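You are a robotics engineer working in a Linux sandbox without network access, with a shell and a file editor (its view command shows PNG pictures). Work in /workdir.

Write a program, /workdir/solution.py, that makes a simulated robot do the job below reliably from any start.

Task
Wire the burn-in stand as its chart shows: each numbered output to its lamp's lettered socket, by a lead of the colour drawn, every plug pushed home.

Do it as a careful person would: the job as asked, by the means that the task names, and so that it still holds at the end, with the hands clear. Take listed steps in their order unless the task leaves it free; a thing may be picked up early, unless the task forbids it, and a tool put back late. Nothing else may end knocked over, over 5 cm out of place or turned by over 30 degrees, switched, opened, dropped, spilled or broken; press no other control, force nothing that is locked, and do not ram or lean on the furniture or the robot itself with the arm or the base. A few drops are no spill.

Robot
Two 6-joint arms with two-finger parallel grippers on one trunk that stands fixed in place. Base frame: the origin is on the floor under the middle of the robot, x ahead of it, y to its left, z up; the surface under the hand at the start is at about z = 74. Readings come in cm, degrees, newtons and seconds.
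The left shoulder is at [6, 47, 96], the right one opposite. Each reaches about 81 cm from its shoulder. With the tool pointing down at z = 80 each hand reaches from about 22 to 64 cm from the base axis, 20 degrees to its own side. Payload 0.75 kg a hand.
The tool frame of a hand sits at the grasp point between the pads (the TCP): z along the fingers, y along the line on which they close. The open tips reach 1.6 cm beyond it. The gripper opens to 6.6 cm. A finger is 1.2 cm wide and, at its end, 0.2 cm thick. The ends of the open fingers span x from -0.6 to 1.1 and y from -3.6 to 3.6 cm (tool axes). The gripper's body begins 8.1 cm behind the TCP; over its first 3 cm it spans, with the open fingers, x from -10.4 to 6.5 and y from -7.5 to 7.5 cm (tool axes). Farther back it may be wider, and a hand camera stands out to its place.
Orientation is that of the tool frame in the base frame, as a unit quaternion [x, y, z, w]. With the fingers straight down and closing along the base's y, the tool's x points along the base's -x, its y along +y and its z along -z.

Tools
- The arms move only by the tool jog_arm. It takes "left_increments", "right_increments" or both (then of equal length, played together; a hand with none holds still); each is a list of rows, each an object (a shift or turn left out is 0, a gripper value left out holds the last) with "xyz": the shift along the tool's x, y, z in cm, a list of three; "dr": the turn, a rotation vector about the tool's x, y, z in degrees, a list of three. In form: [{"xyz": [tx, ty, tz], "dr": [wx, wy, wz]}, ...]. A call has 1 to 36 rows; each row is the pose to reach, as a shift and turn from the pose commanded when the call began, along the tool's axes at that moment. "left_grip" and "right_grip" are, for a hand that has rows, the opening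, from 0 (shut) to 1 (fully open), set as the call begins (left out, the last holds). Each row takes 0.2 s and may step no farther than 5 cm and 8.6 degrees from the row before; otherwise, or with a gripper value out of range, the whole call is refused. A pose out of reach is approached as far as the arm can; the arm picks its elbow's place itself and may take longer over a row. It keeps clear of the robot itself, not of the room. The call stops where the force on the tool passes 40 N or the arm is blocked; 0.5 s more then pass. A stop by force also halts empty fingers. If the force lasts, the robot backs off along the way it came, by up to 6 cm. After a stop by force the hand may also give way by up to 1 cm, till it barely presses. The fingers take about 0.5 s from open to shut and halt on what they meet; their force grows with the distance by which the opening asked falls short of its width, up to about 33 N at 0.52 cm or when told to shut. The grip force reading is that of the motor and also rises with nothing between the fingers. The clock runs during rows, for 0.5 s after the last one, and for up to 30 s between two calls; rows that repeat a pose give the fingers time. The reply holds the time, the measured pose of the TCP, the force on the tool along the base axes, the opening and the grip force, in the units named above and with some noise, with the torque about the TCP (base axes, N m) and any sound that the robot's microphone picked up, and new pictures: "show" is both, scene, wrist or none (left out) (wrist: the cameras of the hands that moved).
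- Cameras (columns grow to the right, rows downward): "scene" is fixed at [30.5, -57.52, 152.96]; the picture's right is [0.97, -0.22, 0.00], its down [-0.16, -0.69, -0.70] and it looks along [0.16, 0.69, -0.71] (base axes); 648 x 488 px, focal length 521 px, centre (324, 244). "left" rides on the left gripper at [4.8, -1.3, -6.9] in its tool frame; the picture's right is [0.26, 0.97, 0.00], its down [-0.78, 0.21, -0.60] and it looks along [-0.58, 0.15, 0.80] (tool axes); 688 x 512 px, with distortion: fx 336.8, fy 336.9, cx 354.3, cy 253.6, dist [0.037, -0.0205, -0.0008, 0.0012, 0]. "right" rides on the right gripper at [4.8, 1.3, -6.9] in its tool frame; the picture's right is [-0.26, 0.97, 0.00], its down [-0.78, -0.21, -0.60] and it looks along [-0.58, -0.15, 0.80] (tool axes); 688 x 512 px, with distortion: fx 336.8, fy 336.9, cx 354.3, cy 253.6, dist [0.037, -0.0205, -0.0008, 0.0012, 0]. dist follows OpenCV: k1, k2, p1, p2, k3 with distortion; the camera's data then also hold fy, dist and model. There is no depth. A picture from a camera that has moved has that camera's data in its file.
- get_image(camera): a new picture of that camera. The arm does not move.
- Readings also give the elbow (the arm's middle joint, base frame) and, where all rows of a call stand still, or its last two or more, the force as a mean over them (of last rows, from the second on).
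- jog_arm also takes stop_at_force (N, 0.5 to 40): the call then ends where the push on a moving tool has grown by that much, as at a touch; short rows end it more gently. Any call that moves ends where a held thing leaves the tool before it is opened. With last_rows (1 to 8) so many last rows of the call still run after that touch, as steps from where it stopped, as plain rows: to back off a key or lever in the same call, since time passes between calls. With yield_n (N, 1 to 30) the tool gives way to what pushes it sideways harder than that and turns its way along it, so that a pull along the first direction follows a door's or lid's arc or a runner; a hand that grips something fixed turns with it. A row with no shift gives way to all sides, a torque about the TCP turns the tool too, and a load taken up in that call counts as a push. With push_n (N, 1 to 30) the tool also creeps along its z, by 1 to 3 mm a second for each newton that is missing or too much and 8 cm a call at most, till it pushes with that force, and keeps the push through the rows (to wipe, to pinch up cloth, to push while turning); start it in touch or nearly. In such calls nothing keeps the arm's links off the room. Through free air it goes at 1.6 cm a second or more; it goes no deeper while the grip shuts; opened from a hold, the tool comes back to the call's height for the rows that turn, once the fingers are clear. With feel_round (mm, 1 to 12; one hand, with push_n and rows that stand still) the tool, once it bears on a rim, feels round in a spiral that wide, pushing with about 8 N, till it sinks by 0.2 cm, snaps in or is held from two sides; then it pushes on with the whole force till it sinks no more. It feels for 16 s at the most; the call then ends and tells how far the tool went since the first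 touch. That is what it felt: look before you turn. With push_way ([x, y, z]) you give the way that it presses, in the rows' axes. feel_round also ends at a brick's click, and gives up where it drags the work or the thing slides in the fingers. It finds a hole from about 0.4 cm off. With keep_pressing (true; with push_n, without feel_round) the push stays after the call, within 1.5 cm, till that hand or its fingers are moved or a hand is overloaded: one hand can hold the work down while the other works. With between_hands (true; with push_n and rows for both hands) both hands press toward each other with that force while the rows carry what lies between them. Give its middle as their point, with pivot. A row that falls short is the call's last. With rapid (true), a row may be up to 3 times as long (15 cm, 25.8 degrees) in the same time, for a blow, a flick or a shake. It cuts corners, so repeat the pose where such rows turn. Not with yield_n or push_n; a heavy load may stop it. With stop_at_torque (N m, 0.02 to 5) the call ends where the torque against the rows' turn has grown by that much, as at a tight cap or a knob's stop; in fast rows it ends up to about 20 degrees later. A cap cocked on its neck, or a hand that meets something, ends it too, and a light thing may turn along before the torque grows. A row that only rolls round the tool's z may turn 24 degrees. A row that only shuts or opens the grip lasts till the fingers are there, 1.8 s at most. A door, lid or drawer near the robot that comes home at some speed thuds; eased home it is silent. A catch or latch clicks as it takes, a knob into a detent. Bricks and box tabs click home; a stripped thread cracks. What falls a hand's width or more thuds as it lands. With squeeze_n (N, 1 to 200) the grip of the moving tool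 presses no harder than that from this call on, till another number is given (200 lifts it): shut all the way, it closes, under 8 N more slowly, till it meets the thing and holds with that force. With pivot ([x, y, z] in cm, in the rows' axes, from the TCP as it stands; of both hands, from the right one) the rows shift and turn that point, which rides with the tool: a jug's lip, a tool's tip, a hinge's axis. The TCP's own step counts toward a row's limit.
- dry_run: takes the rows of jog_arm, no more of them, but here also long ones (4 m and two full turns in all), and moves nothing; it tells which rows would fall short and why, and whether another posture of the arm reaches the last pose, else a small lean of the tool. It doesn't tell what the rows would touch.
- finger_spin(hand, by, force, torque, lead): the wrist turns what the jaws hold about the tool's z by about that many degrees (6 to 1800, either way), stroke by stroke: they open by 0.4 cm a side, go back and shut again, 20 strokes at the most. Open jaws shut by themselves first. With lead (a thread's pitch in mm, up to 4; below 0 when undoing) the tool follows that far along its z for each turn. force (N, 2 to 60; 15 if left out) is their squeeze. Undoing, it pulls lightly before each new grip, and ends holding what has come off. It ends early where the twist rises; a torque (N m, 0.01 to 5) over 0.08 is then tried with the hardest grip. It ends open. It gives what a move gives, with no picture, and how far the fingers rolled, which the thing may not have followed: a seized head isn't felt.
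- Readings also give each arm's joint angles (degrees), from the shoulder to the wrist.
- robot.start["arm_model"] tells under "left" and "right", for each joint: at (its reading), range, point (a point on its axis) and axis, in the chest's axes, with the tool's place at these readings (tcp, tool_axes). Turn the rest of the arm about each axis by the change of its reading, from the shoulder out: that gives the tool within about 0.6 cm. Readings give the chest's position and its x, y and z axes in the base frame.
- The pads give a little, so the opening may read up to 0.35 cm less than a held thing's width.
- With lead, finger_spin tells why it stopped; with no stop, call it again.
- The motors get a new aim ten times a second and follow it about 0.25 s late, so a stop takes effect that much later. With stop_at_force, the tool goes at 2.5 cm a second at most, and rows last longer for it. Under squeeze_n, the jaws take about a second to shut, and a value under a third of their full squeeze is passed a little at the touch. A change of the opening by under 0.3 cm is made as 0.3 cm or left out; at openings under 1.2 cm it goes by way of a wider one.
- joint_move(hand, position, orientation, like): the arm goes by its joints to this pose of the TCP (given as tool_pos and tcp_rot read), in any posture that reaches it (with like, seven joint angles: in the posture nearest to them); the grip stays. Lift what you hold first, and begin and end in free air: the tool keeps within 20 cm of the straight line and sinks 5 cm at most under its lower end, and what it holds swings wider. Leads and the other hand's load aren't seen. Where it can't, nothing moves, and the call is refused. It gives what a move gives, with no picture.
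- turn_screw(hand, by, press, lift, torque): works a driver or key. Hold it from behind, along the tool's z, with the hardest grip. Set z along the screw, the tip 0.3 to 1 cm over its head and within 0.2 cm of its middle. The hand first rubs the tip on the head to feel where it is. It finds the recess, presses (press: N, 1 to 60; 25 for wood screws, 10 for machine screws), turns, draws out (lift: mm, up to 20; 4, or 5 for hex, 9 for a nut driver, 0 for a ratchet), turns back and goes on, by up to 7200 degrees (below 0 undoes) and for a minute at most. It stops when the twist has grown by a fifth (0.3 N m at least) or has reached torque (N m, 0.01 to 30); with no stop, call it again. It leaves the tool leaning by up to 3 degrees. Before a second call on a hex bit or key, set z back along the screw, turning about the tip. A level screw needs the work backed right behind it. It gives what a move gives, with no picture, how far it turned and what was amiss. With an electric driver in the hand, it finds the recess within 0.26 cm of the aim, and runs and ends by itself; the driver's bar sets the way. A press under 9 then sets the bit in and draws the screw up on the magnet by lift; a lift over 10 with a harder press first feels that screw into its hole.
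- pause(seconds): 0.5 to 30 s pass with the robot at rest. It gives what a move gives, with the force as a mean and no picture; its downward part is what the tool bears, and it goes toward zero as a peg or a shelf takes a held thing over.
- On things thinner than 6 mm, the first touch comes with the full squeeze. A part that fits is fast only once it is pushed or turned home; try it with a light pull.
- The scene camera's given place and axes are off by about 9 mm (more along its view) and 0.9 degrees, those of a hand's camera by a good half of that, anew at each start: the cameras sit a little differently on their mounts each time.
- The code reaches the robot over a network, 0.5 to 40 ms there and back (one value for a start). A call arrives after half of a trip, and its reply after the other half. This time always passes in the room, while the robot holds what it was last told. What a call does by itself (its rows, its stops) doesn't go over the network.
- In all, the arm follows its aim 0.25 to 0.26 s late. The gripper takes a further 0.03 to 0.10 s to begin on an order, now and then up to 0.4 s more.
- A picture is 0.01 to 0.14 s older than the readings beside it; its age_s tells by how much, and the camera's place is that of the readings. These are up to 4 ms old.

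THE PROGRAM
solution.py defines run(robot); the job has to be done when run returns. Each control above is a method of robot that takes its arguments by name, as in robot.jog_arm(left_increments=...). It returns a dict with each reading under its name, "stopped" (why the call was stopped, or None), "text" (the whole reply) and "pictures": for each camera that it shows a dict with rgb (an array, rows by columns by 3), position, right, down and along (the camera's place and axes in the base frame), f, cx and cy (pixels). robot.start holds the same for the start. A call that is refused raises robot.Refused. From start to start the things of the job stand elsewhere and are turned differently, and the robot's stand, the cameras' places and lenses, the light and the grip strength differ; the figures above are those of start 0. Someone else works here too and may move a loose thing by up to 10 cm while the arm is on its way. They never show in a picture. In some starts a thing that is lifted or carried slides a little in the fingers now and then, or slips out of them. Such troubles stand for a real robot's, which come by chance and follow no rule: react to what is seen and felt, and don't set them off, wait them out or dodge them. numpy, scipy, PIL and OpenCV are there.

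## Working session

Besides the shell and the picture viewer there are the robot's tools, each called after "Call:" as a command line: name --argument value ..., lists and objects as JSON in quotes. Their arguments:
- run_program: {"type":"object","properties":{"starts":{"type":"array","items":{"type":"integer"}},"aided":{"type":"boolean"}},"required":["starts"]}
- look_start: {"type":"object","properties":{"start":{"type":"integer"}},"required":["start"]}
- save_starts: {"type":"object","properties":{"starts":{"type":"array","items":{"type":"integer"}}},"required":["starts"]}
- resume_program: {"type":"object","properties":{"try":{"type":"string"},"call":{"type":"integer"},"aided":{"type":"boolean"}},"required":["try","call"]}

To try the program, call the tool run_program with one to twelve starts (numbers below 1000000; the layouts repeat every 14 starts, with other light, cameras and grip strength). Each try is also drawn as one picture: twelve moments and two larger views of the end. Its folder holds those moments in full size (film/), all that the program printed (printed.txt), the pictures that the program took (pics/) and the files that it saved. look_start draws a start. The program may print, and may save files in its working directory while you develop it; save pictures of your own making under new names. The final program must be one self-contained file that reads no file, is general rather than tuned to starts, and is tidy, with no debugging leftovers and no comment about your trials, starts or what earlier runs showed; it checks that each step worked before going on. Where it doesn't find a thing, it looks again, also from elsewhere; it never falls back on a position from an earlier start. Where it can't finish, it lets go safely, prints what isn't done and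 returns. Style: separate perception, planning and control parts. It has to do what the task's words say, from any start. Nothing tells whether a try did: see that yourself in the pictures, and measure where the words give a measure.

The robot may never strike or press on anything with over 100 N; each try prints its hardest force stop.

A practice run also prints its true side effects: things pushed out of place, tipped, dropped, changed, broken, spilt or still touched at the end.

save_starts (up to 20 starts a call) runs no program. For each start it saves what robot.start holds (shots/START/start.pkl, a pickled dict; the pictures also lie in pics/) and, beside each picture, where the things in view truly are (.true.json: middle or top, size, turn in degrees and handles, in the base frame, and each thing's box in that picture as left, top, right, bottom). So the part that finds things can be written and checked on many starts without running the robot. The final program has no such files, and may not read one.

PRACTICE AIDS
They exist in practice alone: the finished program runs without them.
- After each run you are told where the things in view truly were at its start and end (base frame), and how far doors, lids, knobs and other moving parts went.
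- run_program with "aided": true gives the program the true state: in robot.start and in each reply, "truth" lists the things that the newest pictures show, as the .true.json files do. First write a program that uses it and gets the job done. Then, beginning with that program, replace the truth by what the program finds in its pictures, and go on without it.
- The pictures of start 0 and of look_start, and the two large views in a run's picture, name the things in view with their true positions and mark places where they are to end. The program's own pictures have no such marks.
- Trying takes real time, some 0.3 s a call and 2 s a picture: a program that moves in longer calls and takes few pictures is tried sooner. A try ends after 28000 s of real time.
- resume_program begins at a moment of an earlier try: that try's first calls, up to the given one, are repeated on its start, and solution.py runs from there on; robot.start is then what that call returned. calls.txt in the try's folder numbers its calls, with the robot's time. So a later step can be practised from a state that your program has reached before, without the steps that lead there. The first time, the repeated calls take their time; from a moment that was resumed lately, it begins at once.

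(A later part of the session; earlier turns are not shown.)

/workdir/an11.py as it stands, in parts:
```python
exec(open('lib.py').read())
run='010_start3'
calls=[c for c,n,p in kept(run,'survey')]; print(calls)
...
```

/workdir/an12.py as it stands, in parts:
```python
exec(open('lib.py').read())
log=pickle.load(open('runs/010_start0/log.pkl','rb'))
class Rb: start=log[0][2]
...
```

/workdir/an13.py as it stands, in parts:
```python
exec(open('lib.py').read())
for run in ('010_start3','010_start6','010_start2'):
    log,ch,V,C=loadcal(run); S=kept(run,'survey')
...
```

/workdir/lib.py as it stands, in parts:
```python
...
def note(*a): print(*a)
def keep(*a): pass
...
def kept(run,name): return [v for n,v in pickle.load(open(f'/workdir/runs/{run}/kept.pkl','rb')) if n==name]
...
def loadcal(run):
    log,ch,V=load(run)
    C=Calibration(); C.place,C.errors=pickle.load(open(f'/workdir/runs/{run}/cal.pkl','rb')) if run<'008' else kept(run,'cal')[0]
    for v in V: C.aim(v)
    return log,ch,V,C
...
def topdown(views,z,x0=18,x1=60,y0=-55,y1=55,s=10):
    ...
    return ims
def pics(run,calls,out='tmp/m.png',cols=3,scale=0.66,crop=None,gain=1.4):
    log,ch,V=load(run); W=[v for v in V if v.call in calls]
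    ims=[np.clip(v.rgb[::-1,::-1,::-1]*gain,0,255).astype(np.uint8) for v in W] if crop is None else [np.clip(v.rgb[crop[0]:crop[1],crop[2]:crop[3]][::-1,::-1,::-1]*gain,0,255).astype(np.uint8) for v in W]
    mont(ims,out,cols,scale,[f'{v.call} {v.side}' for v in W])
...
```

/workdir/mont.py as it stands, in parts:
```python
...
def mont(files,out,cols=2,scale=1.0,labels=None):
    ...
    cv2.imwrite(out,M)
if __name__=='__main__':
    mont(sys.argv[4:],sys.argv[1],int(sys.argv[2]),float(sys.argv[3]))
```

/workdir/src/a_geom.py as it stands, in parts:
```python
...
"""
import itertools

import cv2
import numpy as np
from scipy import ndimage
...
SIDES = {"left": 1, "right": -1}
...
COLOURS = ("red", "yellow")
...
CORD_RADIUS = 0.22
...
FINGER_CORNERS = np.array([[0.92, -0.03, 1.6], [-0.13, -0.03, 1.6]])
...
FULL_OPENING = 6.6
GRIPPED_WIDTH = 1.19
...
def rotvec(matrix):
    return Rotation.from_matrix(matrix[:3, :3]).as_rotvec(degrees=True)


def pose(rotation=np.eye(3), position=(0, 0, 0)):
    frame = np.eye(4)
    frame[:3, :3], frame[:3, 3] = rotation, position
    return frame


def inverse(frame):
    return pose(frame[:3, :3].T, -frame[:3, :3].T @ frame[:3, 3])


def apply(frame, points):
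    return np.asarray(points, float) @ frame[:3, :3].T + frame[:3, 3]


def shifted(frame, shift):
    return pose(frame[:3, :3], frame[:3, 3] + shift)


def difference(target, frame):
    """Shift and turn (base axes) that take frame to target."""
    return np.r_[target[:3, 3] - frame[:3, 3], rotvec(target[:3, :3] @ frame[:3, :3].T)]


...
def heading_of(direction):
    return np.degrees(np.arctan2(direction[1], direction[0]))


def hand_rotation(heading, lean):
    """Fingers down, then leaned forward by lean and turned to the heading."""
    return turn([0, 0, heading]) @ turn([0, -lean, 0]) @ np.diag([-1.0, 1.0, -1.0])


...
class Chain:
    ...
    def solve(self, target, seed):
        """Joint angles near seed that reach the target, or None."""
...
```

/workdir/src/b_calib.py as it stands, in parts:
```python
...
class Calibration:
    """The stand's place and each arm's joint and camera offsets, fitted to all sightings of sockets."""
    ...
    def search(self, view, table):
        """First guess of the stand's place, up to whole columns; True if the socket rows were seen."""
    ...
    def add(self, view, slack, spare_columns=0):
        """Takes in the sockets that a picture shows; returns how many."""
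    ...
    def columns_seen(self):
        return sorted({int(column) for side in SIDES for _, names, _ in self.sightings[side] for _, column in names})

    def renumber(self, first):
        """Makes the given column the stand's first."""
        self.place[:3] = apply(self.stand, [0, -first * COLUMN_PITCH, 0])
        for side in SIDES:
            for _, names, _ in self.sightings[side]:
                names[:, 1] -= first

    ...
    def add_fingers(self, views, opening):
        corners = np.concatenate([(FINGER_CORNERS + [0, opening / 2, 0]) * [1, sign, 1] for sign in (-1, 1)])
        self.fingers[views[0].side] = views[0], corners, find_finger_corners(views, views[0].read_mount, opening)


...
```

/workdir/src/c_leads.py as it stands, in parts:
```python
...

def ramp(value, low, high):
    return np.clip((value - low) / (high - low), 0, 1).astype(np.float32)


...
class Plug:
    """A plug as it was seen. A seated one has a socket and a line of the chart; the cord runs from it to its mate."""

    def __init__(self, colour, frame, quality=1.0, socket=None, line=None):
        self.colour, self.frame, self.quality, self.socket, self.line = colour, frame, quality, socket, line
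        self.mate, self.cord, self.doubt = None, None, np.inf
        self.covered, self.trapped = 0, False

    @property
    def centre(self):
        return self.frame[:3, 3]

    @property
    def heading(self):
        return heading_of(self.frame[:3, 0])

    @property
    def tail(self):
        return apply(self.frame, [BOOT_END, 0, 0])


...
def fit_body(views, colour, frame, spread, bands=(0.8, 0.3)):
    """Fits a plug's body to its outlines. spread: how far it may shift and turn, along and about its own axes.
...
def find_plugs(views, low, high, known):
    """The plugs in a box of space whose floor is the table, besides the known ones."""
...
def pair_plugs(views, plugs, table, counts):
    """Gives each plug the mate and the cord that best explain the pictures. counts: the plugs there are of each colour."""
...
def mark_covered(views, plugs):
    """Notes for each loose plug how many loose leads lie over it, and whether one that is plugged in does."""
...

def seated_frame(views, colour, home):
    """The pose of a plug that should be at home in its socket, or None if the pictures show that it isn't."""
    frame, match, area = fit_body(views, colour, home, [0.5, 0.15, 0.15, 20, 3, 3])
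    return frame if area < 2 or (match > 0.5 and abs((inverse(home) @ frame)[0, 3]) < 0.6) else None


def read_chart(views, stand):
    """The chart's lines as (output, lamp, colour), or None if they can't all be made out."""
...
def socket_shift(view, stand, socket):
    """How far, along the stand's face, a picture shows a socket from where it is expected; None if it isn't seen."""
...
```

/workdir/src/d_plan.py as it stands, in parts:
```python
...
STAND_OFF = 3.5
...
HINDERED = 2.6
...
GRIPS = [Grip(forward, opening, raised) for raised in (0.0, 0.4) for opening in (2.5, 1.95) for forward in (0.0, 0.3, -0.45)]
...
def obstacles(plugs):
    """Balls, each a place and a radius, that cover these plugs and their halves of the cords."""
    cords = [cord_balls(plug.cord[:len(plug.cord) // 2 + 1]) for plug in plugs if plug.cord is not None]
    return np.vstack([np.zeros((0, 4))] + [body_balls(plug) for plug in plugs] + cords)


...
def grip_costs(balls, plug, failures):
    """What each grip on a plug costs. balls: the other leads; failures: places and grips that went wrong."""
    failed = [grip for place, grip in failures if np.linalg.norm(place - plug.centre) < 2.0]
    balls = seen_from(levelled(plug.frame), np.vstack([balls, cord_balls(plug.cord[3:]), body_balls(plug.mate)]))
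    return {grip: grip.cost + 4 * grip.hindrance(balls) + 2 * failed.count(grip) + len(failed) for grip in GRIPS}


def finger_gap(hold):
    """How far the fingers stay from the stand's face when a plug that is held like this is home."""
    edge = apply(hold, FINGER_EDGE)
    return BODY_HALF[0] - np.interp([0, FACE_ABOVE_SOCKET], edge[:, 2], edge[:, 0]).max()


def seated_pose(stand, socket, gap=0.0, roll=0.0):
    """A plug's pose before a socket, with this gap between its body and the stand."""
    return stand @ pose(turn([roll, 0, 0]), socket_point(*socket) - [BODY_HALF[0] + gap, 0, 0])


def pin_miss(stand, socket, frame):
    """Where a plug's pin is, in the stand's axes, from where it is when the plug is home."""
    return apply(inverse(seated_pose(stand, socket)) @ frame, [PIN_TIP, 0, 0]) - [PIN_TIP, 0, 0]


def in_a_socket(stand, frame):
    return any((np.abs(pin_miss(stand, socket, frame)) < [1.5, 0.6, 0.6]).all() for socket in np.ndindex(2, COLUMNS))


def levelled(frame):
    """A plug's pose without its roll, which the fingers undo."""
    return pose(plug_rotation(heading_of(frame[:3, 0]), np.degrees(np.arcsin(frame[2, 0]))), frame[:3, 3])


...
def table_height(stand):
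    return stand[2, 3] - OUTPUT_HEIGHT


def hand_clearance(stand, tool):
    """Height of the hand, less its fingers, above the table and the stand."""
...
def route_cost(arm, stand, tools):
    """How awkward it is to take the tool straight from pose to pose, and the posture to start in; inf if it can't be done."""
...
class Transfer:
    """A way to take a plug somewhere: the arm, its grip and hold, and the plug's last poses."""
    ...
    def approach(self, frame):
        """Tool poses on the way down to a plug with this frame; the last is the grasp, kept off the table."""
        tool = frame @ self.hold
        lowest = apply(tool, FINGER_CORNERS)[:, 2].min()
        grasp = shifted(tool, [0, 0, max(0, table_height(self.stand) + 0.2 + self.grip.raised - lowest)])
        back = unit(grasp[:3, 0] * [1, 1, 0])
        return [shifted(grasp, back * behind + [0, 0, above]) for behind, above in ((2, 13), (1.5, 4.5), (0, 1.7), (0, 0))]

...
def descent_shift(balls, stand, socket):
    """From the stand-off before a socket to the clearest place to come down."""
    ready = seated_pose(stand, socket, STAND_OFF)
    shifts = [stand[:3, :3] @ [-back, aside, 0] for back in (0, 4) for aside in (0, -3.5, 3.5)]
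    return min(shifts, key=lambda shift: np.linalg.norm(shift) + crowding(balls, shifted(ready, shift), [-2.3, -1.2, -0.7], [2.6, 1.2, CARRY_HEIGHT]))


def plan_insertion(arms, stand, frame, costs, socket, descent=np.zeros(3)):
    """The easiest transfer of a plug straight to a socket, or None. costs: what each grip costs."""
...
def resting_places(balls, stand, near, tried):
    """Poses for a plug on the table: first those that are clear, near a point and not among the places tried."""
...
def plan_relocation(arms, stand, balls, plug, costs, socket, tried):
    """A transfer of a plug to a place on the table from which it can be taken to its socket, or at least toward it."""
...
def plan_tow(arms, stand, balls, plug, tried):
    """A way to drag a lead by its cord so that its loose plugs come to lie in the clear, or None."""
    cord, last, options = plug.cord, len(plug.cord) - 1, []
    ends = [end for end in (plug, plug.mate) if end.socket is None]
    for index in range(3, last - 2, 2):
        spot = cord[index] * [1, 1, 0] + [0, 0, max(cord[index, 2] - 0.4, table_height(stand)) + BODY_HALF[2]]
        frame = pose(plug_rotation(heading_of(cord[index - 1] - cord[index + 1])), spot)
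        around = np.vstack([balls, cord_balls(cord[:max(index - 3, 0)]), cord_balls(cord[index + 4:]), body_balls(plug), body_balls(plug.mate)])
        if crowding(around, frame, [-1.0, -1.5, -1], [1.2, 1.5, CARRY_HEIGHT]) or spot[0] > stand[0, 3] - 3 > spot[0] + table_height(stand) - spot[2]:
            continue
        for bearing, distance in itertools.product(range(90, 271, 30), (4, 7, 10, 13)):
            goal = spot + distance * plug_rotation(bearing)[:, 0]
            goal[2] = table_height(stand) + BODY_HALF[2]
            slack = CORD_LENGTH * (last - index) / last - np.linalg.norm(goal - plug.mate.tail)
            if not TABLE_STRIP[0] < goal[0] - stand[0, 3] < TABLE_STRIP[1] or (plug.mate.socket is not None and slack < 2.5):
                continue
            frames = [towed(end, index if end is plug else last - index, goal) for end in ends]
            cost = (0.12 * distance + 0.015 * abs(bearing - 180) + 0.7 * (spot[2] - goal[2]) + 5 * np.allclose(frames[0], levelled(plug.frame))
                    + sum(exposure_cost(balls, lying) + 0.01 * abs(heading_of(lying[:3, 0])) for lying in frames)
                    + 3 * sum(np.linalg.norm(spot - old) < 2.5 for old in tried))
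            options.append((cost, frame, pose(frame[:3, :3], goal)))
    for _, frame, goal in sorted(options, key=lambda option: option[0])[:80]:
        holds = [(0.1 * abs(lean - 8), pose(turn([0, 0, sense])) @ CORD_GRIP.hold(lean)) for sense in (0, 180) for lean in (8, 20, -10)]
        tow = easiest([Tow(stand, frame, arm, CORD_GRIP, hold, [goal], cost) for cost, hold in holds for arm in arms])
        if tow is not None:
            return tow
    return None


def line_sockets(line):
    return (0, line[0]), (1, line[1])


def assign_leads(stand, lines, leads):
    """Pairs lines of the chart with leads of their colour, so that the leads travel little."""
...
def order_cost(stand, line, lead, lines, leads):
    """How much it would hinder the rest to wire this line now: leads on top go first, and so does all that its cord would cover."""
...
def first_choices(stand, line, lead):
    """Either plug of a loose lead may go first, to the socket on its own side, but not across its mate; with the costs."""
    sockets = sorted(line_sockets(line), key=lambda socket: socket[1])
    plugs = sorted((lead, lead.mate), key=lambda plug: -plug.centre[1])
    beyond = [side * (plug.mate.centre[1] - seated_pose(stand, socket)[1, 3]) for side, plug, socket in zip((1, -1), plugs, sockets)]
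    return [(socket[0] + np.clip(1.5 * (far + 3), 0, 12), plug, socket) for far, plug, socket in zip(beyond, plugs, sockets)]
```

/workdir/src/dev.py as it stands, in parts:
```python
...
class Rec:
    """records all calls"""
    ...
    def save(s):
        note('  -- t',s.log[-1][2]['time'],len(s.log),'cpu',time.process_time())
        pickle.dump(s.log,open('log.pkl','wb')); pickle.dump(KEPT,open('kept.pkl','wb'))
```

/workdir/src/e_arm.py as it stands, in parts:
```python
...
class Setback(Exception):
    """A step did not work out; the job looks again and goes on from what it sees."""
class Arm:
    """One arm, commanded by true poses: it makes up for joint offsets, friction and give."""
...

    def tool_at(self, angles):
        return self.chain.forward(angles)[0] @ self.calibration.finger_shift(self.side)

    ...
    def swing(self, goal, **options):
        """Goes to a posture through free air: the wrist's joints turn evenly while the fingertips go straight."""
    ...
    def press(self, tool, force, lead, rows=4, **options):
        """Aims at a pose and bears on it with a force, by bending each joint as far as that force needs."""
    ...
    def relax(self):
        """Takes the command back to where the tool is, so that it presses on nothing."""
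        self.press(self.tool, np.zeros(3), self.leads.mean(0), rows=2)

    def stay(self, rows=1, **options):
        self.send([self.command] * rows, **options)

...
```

```bash
cd /workdir && python3 - <<'E'
p='/workdir/src/d_plan.py'; s=open(p).read()
s=s.replace(''' or spot[0] > stand[0, 3] - 3 > spot[0] + table_height(stand) - spot[2]:''',''' or spot[0] > stand[0, 3] - 3:''')
s=s.replace('''def seated_pose(stand''','''def is_secure(hold):
    """Whether the fingertips still have a good part of a plug's body between them."""
    x, _, z = apply(hold, FINGER_CORNERS).T
    return z.min() < 0.3 and x.max() > -0.7 and x.min() < 0.7


def seated_pose(stand''')
s+='''

def choices(stand, chart, plugs):
    """What could be done next: the cost, the line of the chart, the plug and its socket. A lead that is begun goes first."""
    taken = {plug.socket for plug in plugs}
    paired = [plug for plug in plugs if plug.mate is not None]
    found = []
    for plug in paired:
        if plug.socket is not None and plug.mate.socket is None:
            alone = all(other.doubt < SURE for other in plugs if other.colour == plug.colour and other not in (plug, plug.mate))
            cost = -10 + (0 if alone else np.clip(plug.doubt - SURE, 0, 20))
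            found += [(cost, plug.line, plug.mate, socket) for socket in line_sockets(plug.line) if socket not in taken]
    lines = [line for line in chart if taken.isdisjoint(line_sockets(line))]
    leads = [plug for plug in paired if plug.socket is None and plug.mate.socket is None and plug.centre[1] > plug.mate.centre[1]]
    for line, lead in assign_leads(stand, lines, leads):
        line_cost = order_cost(stand, line, lead, lines, leads) + np.clip(lead.doubt - SURE, 0, 6)
        found += [(line_cost + cost, line, plug, socket) for cost, plug, socket in first_choices(stand, line, lead)]
    return found


def plan_move(arms, stand, plugs, plug, socket, failures, tried):
    """The next move that brings a plug to its socket or nearer to that, or None."""
    balls = obstacles([other for other in plugs if other not in (plug, plug.mate)])
    costs = grip_costs(balls, plug, failures)

    def by_plug(extra):
        transfer = plan_insertion(arms, stand, levelled(plug.frame), costs, socket, descent_shift(balls, stand, socket))
        if transfer is not None and transfer.cost < min(costs.values()) + 3.5:
            return dearer(transfer, extra)
        return dearer(plan_relocation(arms, stand, balls, plug, costs, socket, tried), extra + 3) or dearer(transfer, extra)

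    def by_cord(end):
        return dearer(plan_tow(arms, stand, balls, end, tried), 5)

    if plug.trapped or min(costs.values()) > HINDERED:
        return by_cord(plug) or by_plug(12)
    if plug.mate.trapped:
        return by_cord(plug.mate) or by_plug(6)
    return by_plug(0) or by_cord(plug)


def dearer(transfer, extra):
    if transfer is not None:
        transfer.cost += extra
    return transfer
'''
open(p,'w').write(s)
p='/workdir/src/c_leads.py'; s=open(p).read()
s=s.replace('''def ramp(value''','''# A cord that is traced at a lower cost than this is beyond doubt.
SURE = 12.0


def ramp(value''',1)
s=s.replace('''def seated_frame(views, colour, home):
    """The pose of a plug that should be at home in its socket, or None if the pictures show that it isn't."""
    frame, match, area = fit_body(views, colour, home, [0.5, 0.15, 0.15, 20, 3, 3])
    return frame if area < 2 or (match > 0.5 and abs((inverse(home) @ frame)[0, 3]) < 0.6) else None
''','''def is_home(views, colour, home):
    """Whether the pictures agree with a plug's being at this pose in its socket."""
    frame, match, area = fit_body(views, colour, home, [0.5, 0.15, 0.15, 20, 3, 3])
    return area < 2 or (match > 0.5 and abs((inverse(home) @ frame)[0, 3]) < 0.6)


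def is_miswired(plug, plugs):
    """Whether the cord of a seated plug surely leads elsewhere than the chart allows."""
    partner = next((other for other in plugs if other.line == plug.line and other is not plug), None)
    return plug.doubt < SURE - 3 and plug.mate is not partner and (partner is not None or plug.mate.socket is not None)
''')
open(p,'w').write(s)
p='/workdir/src/a_geom.py'; s=open(p).read()
s=s.replace('''import itertools
''','''import itertools
from collections import Counter
from contextlib import suppress
''')
open(p,'w').write(s)
E
cat > src/f_job.py <<'E'


# ---------------------------------------------------------------- the job

# Poses of the left hand for pictures of the sockets (x, y, z, heading, lean); the right hand's are mirrored.
CALIBRATION_POSES = ((34, 14, 96, 0, 30), (38, 26, 92, 15, 25), (42, 34, 84, 0, 25), (40, 22, 82, -25, 25), (40, 18, 86, 10, 40),
                     (40, 8, 88, -20, 35), (46, 14, 88, 0, 35), (38, 10, 94, 10, 10), (34, 14, 100, 0, 55))
# For each round of pictures of the table: how far to either side, and the hand's two poses in turn (x, heading, lean).
SURVEY_ROUNDS = ((43, ((31, 0, -18), (38, 0, 5))), (47, ((40, -30, -10), (30, 25, 0))))
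PUSHES = (2, 7, 13, 19, 25, 31)
MOST_MOVES = 40


class Job:
    def __init__(self, robot):
        self.robot = robot  # dev
        self.calibration = Calibration()
        self.arms = {side: Arm(robot, side, self.calibration) for side in SIDES}
        self.parked = set()
        self.chart = None
        self.snapped = {}
        self.plugs = []
        self.failed_grips = []
        self.tried_spots = []
        self.delays = Counter()

    @property
    def stand(self):
        return self.calibration.stand

    def park(self, side):
        if side not in self.parked:
            arm = self.arms[side]
            arm.swing(arm.posture(pose(hand_rotation(0, 0), [28, 38 * SIDES[side], 104])), opening=FULL_OPENING)
            self.parked.add(side)

    def use(self, side):
        """The arm of that side, with the other one out of its way."""
        for other in SIDES.keys() - {side}:
            self.park(other)
        self.parked.discard(side)
        return self.arms[side]

    def look_from(self, side, tool):
        """A list with the picture from that pose, or an empty one if the hand doesn't get there."""
        posture = self.arms[side].posture(tool)
        if posture is not None:
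            with suppress(Setback):
                arm = self.use(side)
                arm.swing(posture, opening=FULL_OPENING, show="wrist")
                return [arm.view()]
        note("NO LOOK", side, tool[:3, 3], posture)  # dev
        return []

    def calibrate(self):
        calibration, views = self.calibration, {side: [] for side in SIDES}
        for side, sign in SIDES.items():
            for x, y, z, heading, lean in CALIBRATION_POSES:
                views[side] += self.look_from(side, pose(hand_rotation(sign * heading, lean), [x, sign * y, z]))
        every = views["left"] + views["right"]
        any(calibration.search(view, 74.0) for view in every)
        for side in SIDES:
            calibration.add_fingers(views[side], self.arms[side].opening)
            for view in views[side]:
                if calibration.add(view, 10 if len(calibration.sightings[side]) < 3 else 4, 6):
                    calibration.solve()
        calibration.renumber(calibration.columns_seen()[0])
        calibration.sightings = {side: [] for side in SIDES}
        counts = [calibration.add(view, 2.5) for view in every]
        fit = calibration.solve()
        note("calibrated", counts, calibration.columns_seen(), calibration.place, np.sqrt(np.mean(fit.fun ** 2)))  # dev
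        keep("cal", (calibration.place, calibration.errors))  # dev
        for view in every:
            calibration.aim(view)
        self.chart = read_chart(every, self.stand)
        note("chart", self.chart)  # dev
        calibration.sightings = {side: [] for side in SIDES}

    def survey(self, reach, poses):
        """Pictures from above, all along the stand."""
        places = list(enumerate(self.stand[1, 3] + np.linspace(-reach, reach, 14)))
        views = []
        for side in sorted(SIDES, key=lambda side: side in self.parked):
            own = [(n, y) for n, y in places if (y > 0) == (side == "left")]
            for n, y in sorted(own, key=lambda place: abs(place[1])):
                x, heading, lean = poses[n % 2]
                views += self.look_from(side, pose(hand_rotation(SIDES[side] * heading, lean), [x, y, self.calibration.table + 21]))
        return views

    def read_table(self, views):
        """Finds all plugs and cords; True if they add up to the chart's leads. A plug in a wrong socket counts as loose."""
        table, (x, y) = self.calibration.table, self.stand[:2, 3]
        counts = [2 * sum(line[2] == colour for line in self.chart) for colour in range(len(COLOURS))]
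        seated = [Plug(line[2], seated_pose(self.stand, socket), socket=socket, line=line) for socket, line in self.snapped.items()]
        seated = [plug for plug in seated if is_home(views, plug.colour, plug.frame)]
        self.plugs = seated + find_plugs(views, [x - 35, y - 56, table], [x + 6, y + 56], seated)
        pair_plugs(views, self.plugs, table, counts)
        for plug in reversed(seated):
            if is_miswired(plug, seated):
                note("MISWIRED", plug.socket, plug.mate.socket)  # dev
                del self.snapped[plug.socket]
                plug.socket = plug.line = None
                break
        mark_covered(views, self.plugs)
        keep("survey", (len(self.robot.log), len(views), [(p.colour, p.frame, p.quality, p.socket, p.cord, p.doubt) for p in self.plugs]))  # dev
        note("survey", len(self.robot.log), len(views), "seated", len(seated), "of", len(self.snapped), "loose", "".join(f" {COLOURS[p.colour][0]}{p.centre[1]:.0f}{'T' * p.trapped}{'c' * p.covered}{'?%.0f' % p.doubt if p.doubt > SURE else ''}" for p in sorted(self.plugs[len(seated):], key=lambda p: -p.centre[1])), [(p.socket, round(min(p.doubt, 999))) for p in seated if p.doubt > SURE], "t", self.robot.log[-1][2]["time"])  # dev
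        return len(seated) == len(self.snapped) and len(self.plugs) == sum(counts) and all(plug.doubt < 2 * SURE for plug in self.plugs)

    def see(self):
        """Looks at the table, and again from elsewhere if that leaves doubt."""
        views = []
        for reach, poses in SURVEY_ROUNDS:
            views += self.survey(reach, poses)
            if self.read_table(views):
                break

    def descend(self, arm, grasp, leeway):
        """Lowers the open fingers in small steps, so that they don't bear down on anything."""
        for above in (0.9, 0.5, 0.2, 0):
            arm.move(shifted(grasp, [0, 0, above]), pace=0.45, free=above > 0.4)
            height = arm.tool[2, 3] - grasp[2, 3]
            note(" down", above, difference(grasp, arm.tool), arm.force)  # dev
            if height > (leeway if arm.force[2] > 4 else leeway + above + 0.35):
                raise Setback("something is in the way of the fingers")

    def pick(self, transfer, colour):
        """Looks closely at a plug and grips it; returns its pose in the tool frame."""
        arm, frame, views = transfer.arm, transfer.frame, []
        for stage in (1, 2):
            arm.move(transfer.approach(frame)[stage], pace=2.0 / stage, show="wrist")
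            views.append(arm.view())
            seen, match, area = fit_body(views, colour, frame, [0.5, 0.5, 0.2, 3, 4, 6])
            if stage == 2 and np.linalg.norm((seen - frame)[:3, 3]) > 0.35:
                seen, match, area = fit_body(views[1:], colour, frame, [0.5, 0.5, 0.02, 3, 4, 6])
            note(" approach", stage, difference(seen, transfer.frame), round(match, 2), round(area, 1), "z", round(seen[2, 3] - self.calibration.table, 2))  # dev
            if match < 0.6:
                raise Setback("the plug is no longer where it was")
            frame = levelled(seen)
        self.descend(arm, transfer.approach(frame)[-1], 0.12)
        held = inverse(arm.tool) @ frame
        arm.stay(4, opening=0)
        note(" shut", arm.opening)  # dev
        if abs(arm.opening - GRIPPED_WIDTH) > 0.1:
            raise Setback("the fingers did not close on the plug alone")
        held[1, 3] = 0
        return held

    def see_held(self, arm, colour, held):
        """The pose of the gripped plug in the tool frame, as the newest picture shows it."""
        if arm.opening < GRIPPED_WIDTH - 0.2:
            raise Setback("the plug has left the fingers")
        seen, match, area = fit_body([arm.view()], colour, arm.tool @ held, [0.3, 0.1, 0.3, 1, 10, 1])
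        hold = inverse(seen) @ arm.tool
        note(" held", difference(inverse(held) @ inverse(hold), np.eye(4)), round(match, 2), round(area, 1), arm.opening, "tips", apply(hold, FINGER_CORNERS)[:, ::2].ravel(), "gap", round(finger_gap(hold), 2))  # dev
        if match < 0.65 or not is_secure(hold):
            raise Setback("the plug has slid in the fingers")
        return inverse(hold)

    def carry(self, transfer, held, **options):
        """Takes what is gripped along its way, but not against a snagged cord."""
        arm = transfer.arm
        places = transfer.carry(arm.tool @ held)
        if in_a_socket(self.stand, arm.tool @ held):
            arm.move(places.pop(0) @ inverse(held), pace=0.5, free=False)
        arm.move(*[place @ inverse(held) for place in places], pace=1.5, stop_at_force=15, free=False, **options)

    def line_up(self, transfer, colour, held):
        """Brings the pin before the socket, moving forward only so that the joints' play stays taken up."""
        arm, socket = transfer.arm, transfer.socket
        aim = socket_shift(arm.view(), self.stand, socket)
        stand = self.stand if aim is None else shifted(self.stand, aim)
        for leeway in (0.16, 0.2, 0.35):
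            arm.move(seated_pose(stand, socket, 2.3, transfer.roll) @ inverse(held), pace=0.6, show="wrist")
            held = self.see_held(arm, colour, held)
            if finger_gap(inverse(held)) < 0.15 or hand_clearance(stand, seated_pose(stand, socket, 0, transfer.roll) @ inverse(held)) < 0.6:
                raise Setback("the plug can't be pushed home as it is held")
            for gap in (1.8, 1.35):
                arm.move(seated_pose(stand, socket, gap, transfer.roll) @ inverse(held), pace=0.3)
            miss = np.linalg.norm(pin_miss(stand, socket, arm.tool @ held)[1:])
            note(" near", pin_miss(stand, socket, arm.tool @ held), arm.lead, aim)  # dev
            if miss < leeway:
                return stand, held
            if miss > 0.8:
                break
            arm.move(seated_pose(stand, socket, STAND_OFF, transfer.roll) @ inverse(held), pace=0.8)
        raise Setback("something holds the plug off its socket")

    def push_home(self, transfer, stand, held):
        """Slides the pin in and pushes ever harder; True once the plug has snapped in."""
        arm, socket, lead = transfer.arm, transfer.socket, transfer.arm.lead
        gap, snapped = -pin_miss(stand, socket, arm.tool @ held)[0], False
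        for force in PUSHES:
            goal = seated_pose(stand, socket, max(0.0, gap - (0.6 if force < 5 else 0.25)), transfer.roll)
            arm.press(goal @ inverse(held), force * stand[:3, 0], lead)
            miss = pin_miss(stand, socket, arm.tool @ held)
            note(" push", force, miss, arm.force, arm.heard, "call", len(self.robot.log) - 1)  # dev
            gap, snapped = -miss[0], "snap" in arm.heard
            if snapped:
                arm.press(seated_pose(stand, socket, -0.15, transfer.roll) @ inverse(held), force * stand[:3, 0], lead, rows=2)
                note(" push on", pin_miss(stand, socket, arm.tool @ held), arm.force, arm.heard)  # dev
            if snapped or (gap > 0.8 and force > 10) or (gap > 0.5 and np.linalg.norm(miss[1:]) > 0.4 + 0.02 * force):
                break
        arm.relax()
        return snapped

    def insert(self, transfer, colour, held):
        arm = transfer.arm
        for _ in range(3):
            stand, held = self.line_up(transfer, colour, self.see_held(arm, colour, held))
            if self.push_home(transfer, stand, held):
                return
            arm.move(seated_pose(stand, transfer.socket, STAND_OFF, transfer.roll) @ inverse(held), pace=0.6, free=False, show="wrist")
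        raise Setback("the plug would not go in")

    def lay_down(self, transfer, plug, held, near):
        """Puts a gripped plug on a clear place of the table near a point."""
        arm = transfer.arm
        frame = arm.tool @ held
        balls = obstacles([other for other in self.plugs if other not in (plug, plug.mate)])
        for _, place in resting_places(balls, self.stand, near, [])[:40]:
            way = Transfer(self.stand, frame, arm, transfer.grip, inverse(held), [place], 0)
            if route_cost(arm, self.stand, [lying @ inverse(held) for lying in way.carry(frame)])[0] < np.inf:
                self.carry(way, held)
                break

    def take_plug(self, transfer, plug):
        """Takes a plug to its socket or resting place; if that fails on the way, lays it down."""
        self.failed_grips.append((plug.centre, transfer.grip))
        held, refuge = self.pick(transfer, plug.colour), plug.centre
        try:
            self.carry(transfer, held, show="none" if transfer.socket is None else "wrist")
            self.failed_grips.pop()
            if transfer.socket is not None:
                refuge = transfer.way[-1][:3, 3]
                self.insert(transfer, plug.colour, held)
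        except Setback as setback:  # dev
            note(" failed:", setback)  # dev
            if transfer.arm.opening > GRIPPED_WIDTH - 0.2:
                self.lay_down(transfer, plug, held, refuge)
            raise

    def take_cord(self, tow):
        arm = tow.arm
        _, near, over, grasp = tow.approach(tow.frame)
        arm.move(near, over, pace=1.5)
        self.descend(arm, grasp, 0.4)
        arm.stay(6, opening=CORD_RADIUS)
        note(" cord", arm.opening, arm.reply[arm.side + "_grip_force"])  # dev
        self.carry(tow, inverse(grasp) @ tow.frame)

    def withdraw(self, arm, opening):
        """Lets go and rises: first along the fingers, then up and away from the stand, or else straight up."""
        with suppress(Setback):
            arm.stay(2, opening=opening)
        tool = arm.tool
        clear = shifted(tool, np.array([0, 0, 2]) - 2 * tool[2, 1] * tool[:3, 1] - tool[:3, 2])
        height = max(3, self.calibration.table + 16 - tool[2, 3])
        for back in (min(-1, self.stand[0, 3] - 8 - tool[0, 3]), 0):
            with suppress(Setback):
                return arm.move(clear, shifted(tool, [back, 0, height]))

    def plan(self):
        """The best move, with its line of the chart and its plug; None if there is none."""
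        best = None
        options = [(cost + self.delays[line], line, plug, socket) for cost, line, plug, socket in choices(self.stand, self.chart, self.plugs)]
        for cost, line, plug, socket in sorted(options, key=lambda option: option[0]):
            if best is not None and best[0] < cost + 0.3:
                break
            move = plan_move(self.arms.values(), self.stand, self.plugs, plug, socket, self.failed_grips, self.tried_spots)
            note(" option", line, plug.centre, round(plug.heading), socket, "cost", round(cost, 1), move and (type(move).__name__, move.socket, round(move.cost, 1)))  # dev
            if move is not None and (best is None or cost + move.cost < best[0]):
                best = cost + move.cost, move, line, plug
        return best and best[1:]

    def make(self, move, line, plug):
        """Makes a move and leaves the hand empty and raised, whatever happens."""
        note("MOVE", line, COLOURS[plug.colour][0], plug.centre, round(plug.heading), "->", move.socket or (type(move).__name__, move.frame[:3, 3], move.way[-1][:3, 3], round(heading_of(move.way[-1][:3, 0]))), move.arm.side, "hold", rotvec(move.hold @ pose(hand_rotation(0, 0))).round(), "roll", move.roll, "grip", GRIPS.index(move.grip) if move.grip in GRIPS else "cord", "cost", round(move.cost, 1), "down", (move.way[0][:2, 3] - move.way[-1][:2, 3]).round(), "call", len(self.robot.log))  # dev
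        arm = self.use(move.arm.side)
        arm.swing(move.posture, opening=move.grip.opening)
        try:
            if isinstance(move, Tow):
                self.tried_spots.append(move.frame[:3, 3])
                self.take_cord(move)
            else:
                self.take_plug(move, plug)
        finally:
            self.withdraw(arm, move.grip.opening)
        if move.socket is None:
            self.tried_spots.append(move.way[-1][:3, 3])
            self.delays[line] += 1
        else:
            self.snapped.pop(move.socket, None)
            self.snapped[move.socket] = line
            self.tried_spots.clear()

    def open_lines(self):
        """The lines of the chart that the newest pictures do not show wired."""
        taken = {plug.socket for plug in self.plugs}
        return [line for line in self.chart if not taken.issuperset(line_sockets(line))]

    def work(self):
        self.calibrate()
        self.see()
        idle = 0
        for _ in range(MOST_MOVES):
            if not self.open_lines() or idle > 2:
                break
            planned = self.plan()
            idle = idle + 1 if planned is None else 0
            if planned is not None:
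                try:
                    self.make(*planned)
                except Setback as setback:
                    note("SETBACK", setback, len(self.robot.log))  # dev
                    self.delays[planned[1]] += 3
            self.see()
            self.robot.save()  # dev
        for side in SIDES:
            self.park(side)
        print(len(self.open_lines()), "lines open")


def run(robot):
    robot = Rec(robot)  # dev
    try:  # dev
        Job(robot).work()
    finally:  # dev
        robot.save()  # dev
E
python3 - <<'E'
p='/workdir/src/e_arm.py'; s=open(p).read()
s=s.replace('''    def tool_at(self''','''    @property
    def heard(self):
        return str(self.reply.get("heard") or "")

    def tool_at(self''')
open(p,'w').write(s)
E
cat > an14.py <<'E'
exec(open('lib.py').read())
def mkjob(run):
    log,ch,V,C=loadcal(run)
    class Rb: start=log[0][2]
    Rb.log=log
    J=Job(Rb); J.calibration.place,J.calibration.errors=C.place,C.errors
    J.chart=[(0, 2, 0), (1, 0, 1), (2, 1, 1), (3, 5, 0), (4, 3, 1), (5, 4, 0), (6, 7, 0), (7, 6, 1)]
    return J,V
def replay(J,V,rec):
    call,n,plugs=rec; W=[v for v in V if v.call<call][-n:]
    J.snapped={p[3]:next(l for l in J.chart if p[3] in line_sockets(l)) for p in plugs if p[3]}
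    t=time.time(); ok=J.read_table(W); t1=time.time(); pl=J.plan(); 
    return W,pl,ok,t1-t,time.time()-t1
def draw(J,W,pl,y0=-55,y1=55,s=7):
    im,px,G=topdown(W,75,x0=17,x1=58,y0=y0,y1=y1,s=s)
    for p in J.plugs:
        cv2.arrowedLine(im,px(p.centre),px(apply(p.frame,[3,0,0])),(255,0,255) if p.cord is None else (0,0,0) if p.trapped else (255,255,255),1)
        if p.cord is not None: cv2.polylines(im,[np.array([px(q) for q in p.cord])],False,(255,128,0),1)
    if pl:
        m=pl[0]; cv2.arrowedLine(im,px(m.frame[:3,3]),px(m.way[-1][:3,3]),(255,255,0),2)
        cv2.putText(im,f'{type(m).__name__} {m.socket} {m.arm.side} roll {m.roll} cost {m.cost:.1f}',(10,im.shape[0]-6),0,0.5,(255,255,255))
    return im
if __name__=='__main__':
  ims=[]
  for run,calls in (('010_start0',(38,521)),('010_start3',(38,422,503,674)),('010_start6',(38,463)),('010_start2',(38,116,324,646))):
    J,V=mkjob(run)
    for rec in kept(run,'survey'):
        if rec[0] in calls:
            W,pl,ok,a,b=replay(J,V,rec); print(run,rec[0],ok,round(a,1),round(b,1)); ims.append(draw(J,W,pl))
  mont(ims,'tmp/m.png',2,1.0)
E
python3 an14.py 2>&1 | cut -c1-220
```

```text
survey 522 14 seated 0 of 0 loose  r44 r40 y31 y26 r21 r17 y16 y11 r5 r0 y-6c y-10c y-15 y-20 r-20 r-25 [] t 1373.7
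 option (1, 0, 1) [36.36 30.8  74.53] -6 (1, 0) cost 1.0 ('Transfer', (1, 0), np.float64(0.0))
010_start0 38 True 9.5 0.0
survey 522 12 seated 7 of 7 loose  r21 r17 r2 y-6T y-10c y-15 y-20 r-20 r-25 [] t 1373.7
 option (5, 4, 0) [43.38  1.93 74.59] 34 (1, 4) cost -10 ('Transfer', (1, 4), np.float64(1.1))
010_start0 521 True 8.4 0.1
survey 675 14 seated 0 of 0 loose  r42 r38 y32 y28 r23 r18c y14c y9 r5?109 r1?109 y-6 y-11 y-16 y-21 r-27c r-31 [] t 1826.0
 option (1, 0, 1) [35.89 27.51 74.74] -27 (0, 1) cost 0.6 ('Transfer', (0, 1), np.float64(1.7))
 option (1, 0, 1) [37.98 31.6  74.7 ] -26 (1, 0) cost 1.0 ('Transfer', (1, 0), np.float64(1.5))
010_start3 38 False 9.2 0.2
survey 675 14 seated 11 of 11 loose  r23T r19 y9Tc r5 r1 [] t 1826.0
 option (2, 1, 1) [42.22  8.54 74.64] -74 (0, 2) cost -10 ('Tow', None, 5.0)
010_start3 422 True 9.3 0.0
survey 675 14 seated 12 of 12 loose  r19 r5c r1c r-4 [] t 1826.0
 option (3, 5, 0) [39.02 18.64 74.7 ] 61 (0, 3) cost 0.9 ('Transfer', (0, 3), np.float64(0.4))
010_start3 503 True 10.2 0.0
survey 675 12 seated 15 of 15 loose  r1?150 [((0, 5), 150)] t 1826.0
 option (5, 4, 0) [36.31  1.01 74.49] 43 (1, 4) cost -10 ('Transfer', (1, 4), np.float64(0.6))
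010_start3 674 False 8.9 0.0
survey 617 14 seated 0 of 0 loose  r32 r29 y17 y12 r8c r4 y-0 y-4 r-11 r-15c y-21c y-25 y-32 y-37c r-41c r-44 [] t 1627.3
 option (1, 0, 1) [35.64 12.07 74.36] -12 (0, 1) cost 0.2 ('Transfer', (0, 1), np.float64(0.6))
010_start6 38 True 8.3 0.0
survey 617 14 seated 12 of 12 loose  r-8?inf r-8?inf [] t 1627.3
010_start6 463 False 9.2 0.0
survey 647 14 seated 0 of 0 loose  r41 r37 y32 y27cc y22c r21 y17 r16 r13 r9 y-4 y-8 y-16c y-21c r-27 r-30 [] t 1715.1
 option (5, 4, 0) [45.27  8.82 74.72] -13 (0, 5) cost 4.2 ('Transfer', (0, 5), np.float64(1.5))
 option (6, 7, 0) [ 42.57 -27.14  74.57] -36 (0, 6) cost 4.8 ('Transfer', (0, 6), np.float64(0.0))
010_start2 38 True 9.8 0.1
survey 647 14 seated 2 of 2 loose  r41 r37 y32 y27c y22cc r21 y17 r16 r13 r9T y-16c y-21c r-27 r-30 [] t 1715.1
 option (5, 4, 0) [45.28  8.81 74.74] -13 (0, 5) cost 1.2 ('Tow', None, 5.0)
 option (3, 5, 0) [36.27 16.18 74.71] -23 (1, 5) cost 1.9 ('Transfer', None, np.float64(4.6))
 option (1, 0, 1) [42.61 31.64 74.57] 21 (1, 0) cost 4.0 ('Transfer', (1, 0), np.float64(0.0))
010_start2 116 True 9.5 0.3
survey 647 14 seated 7 of 7 loose  r41 r37 y32 y27 r15T y-16c y-21c r-27 r-30 [] t 1715.1
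 option (3, 5, 0) [36.82 15.14 74.62] 134 (1, 5) cost -10 ('Tow', None, 5.0)
010_start2 324 True 9.4 0.0
survey 647 12 seated 11 of 12 loose  y39T y32 r15T r-28 r-32 [] t 1715.1
 option (3, 5, 0) [36.82 15.05 74.78] 134 (1, 5) cost -10 ('Tow', None, 5.0)
 option (2, 1, 1) [50.96 31.5  80.51] -6 (1, 1) cost -10 ('Transfer', (1, 1), np.float64(0.0))
010_start2 646 False 10.7 0.1
```

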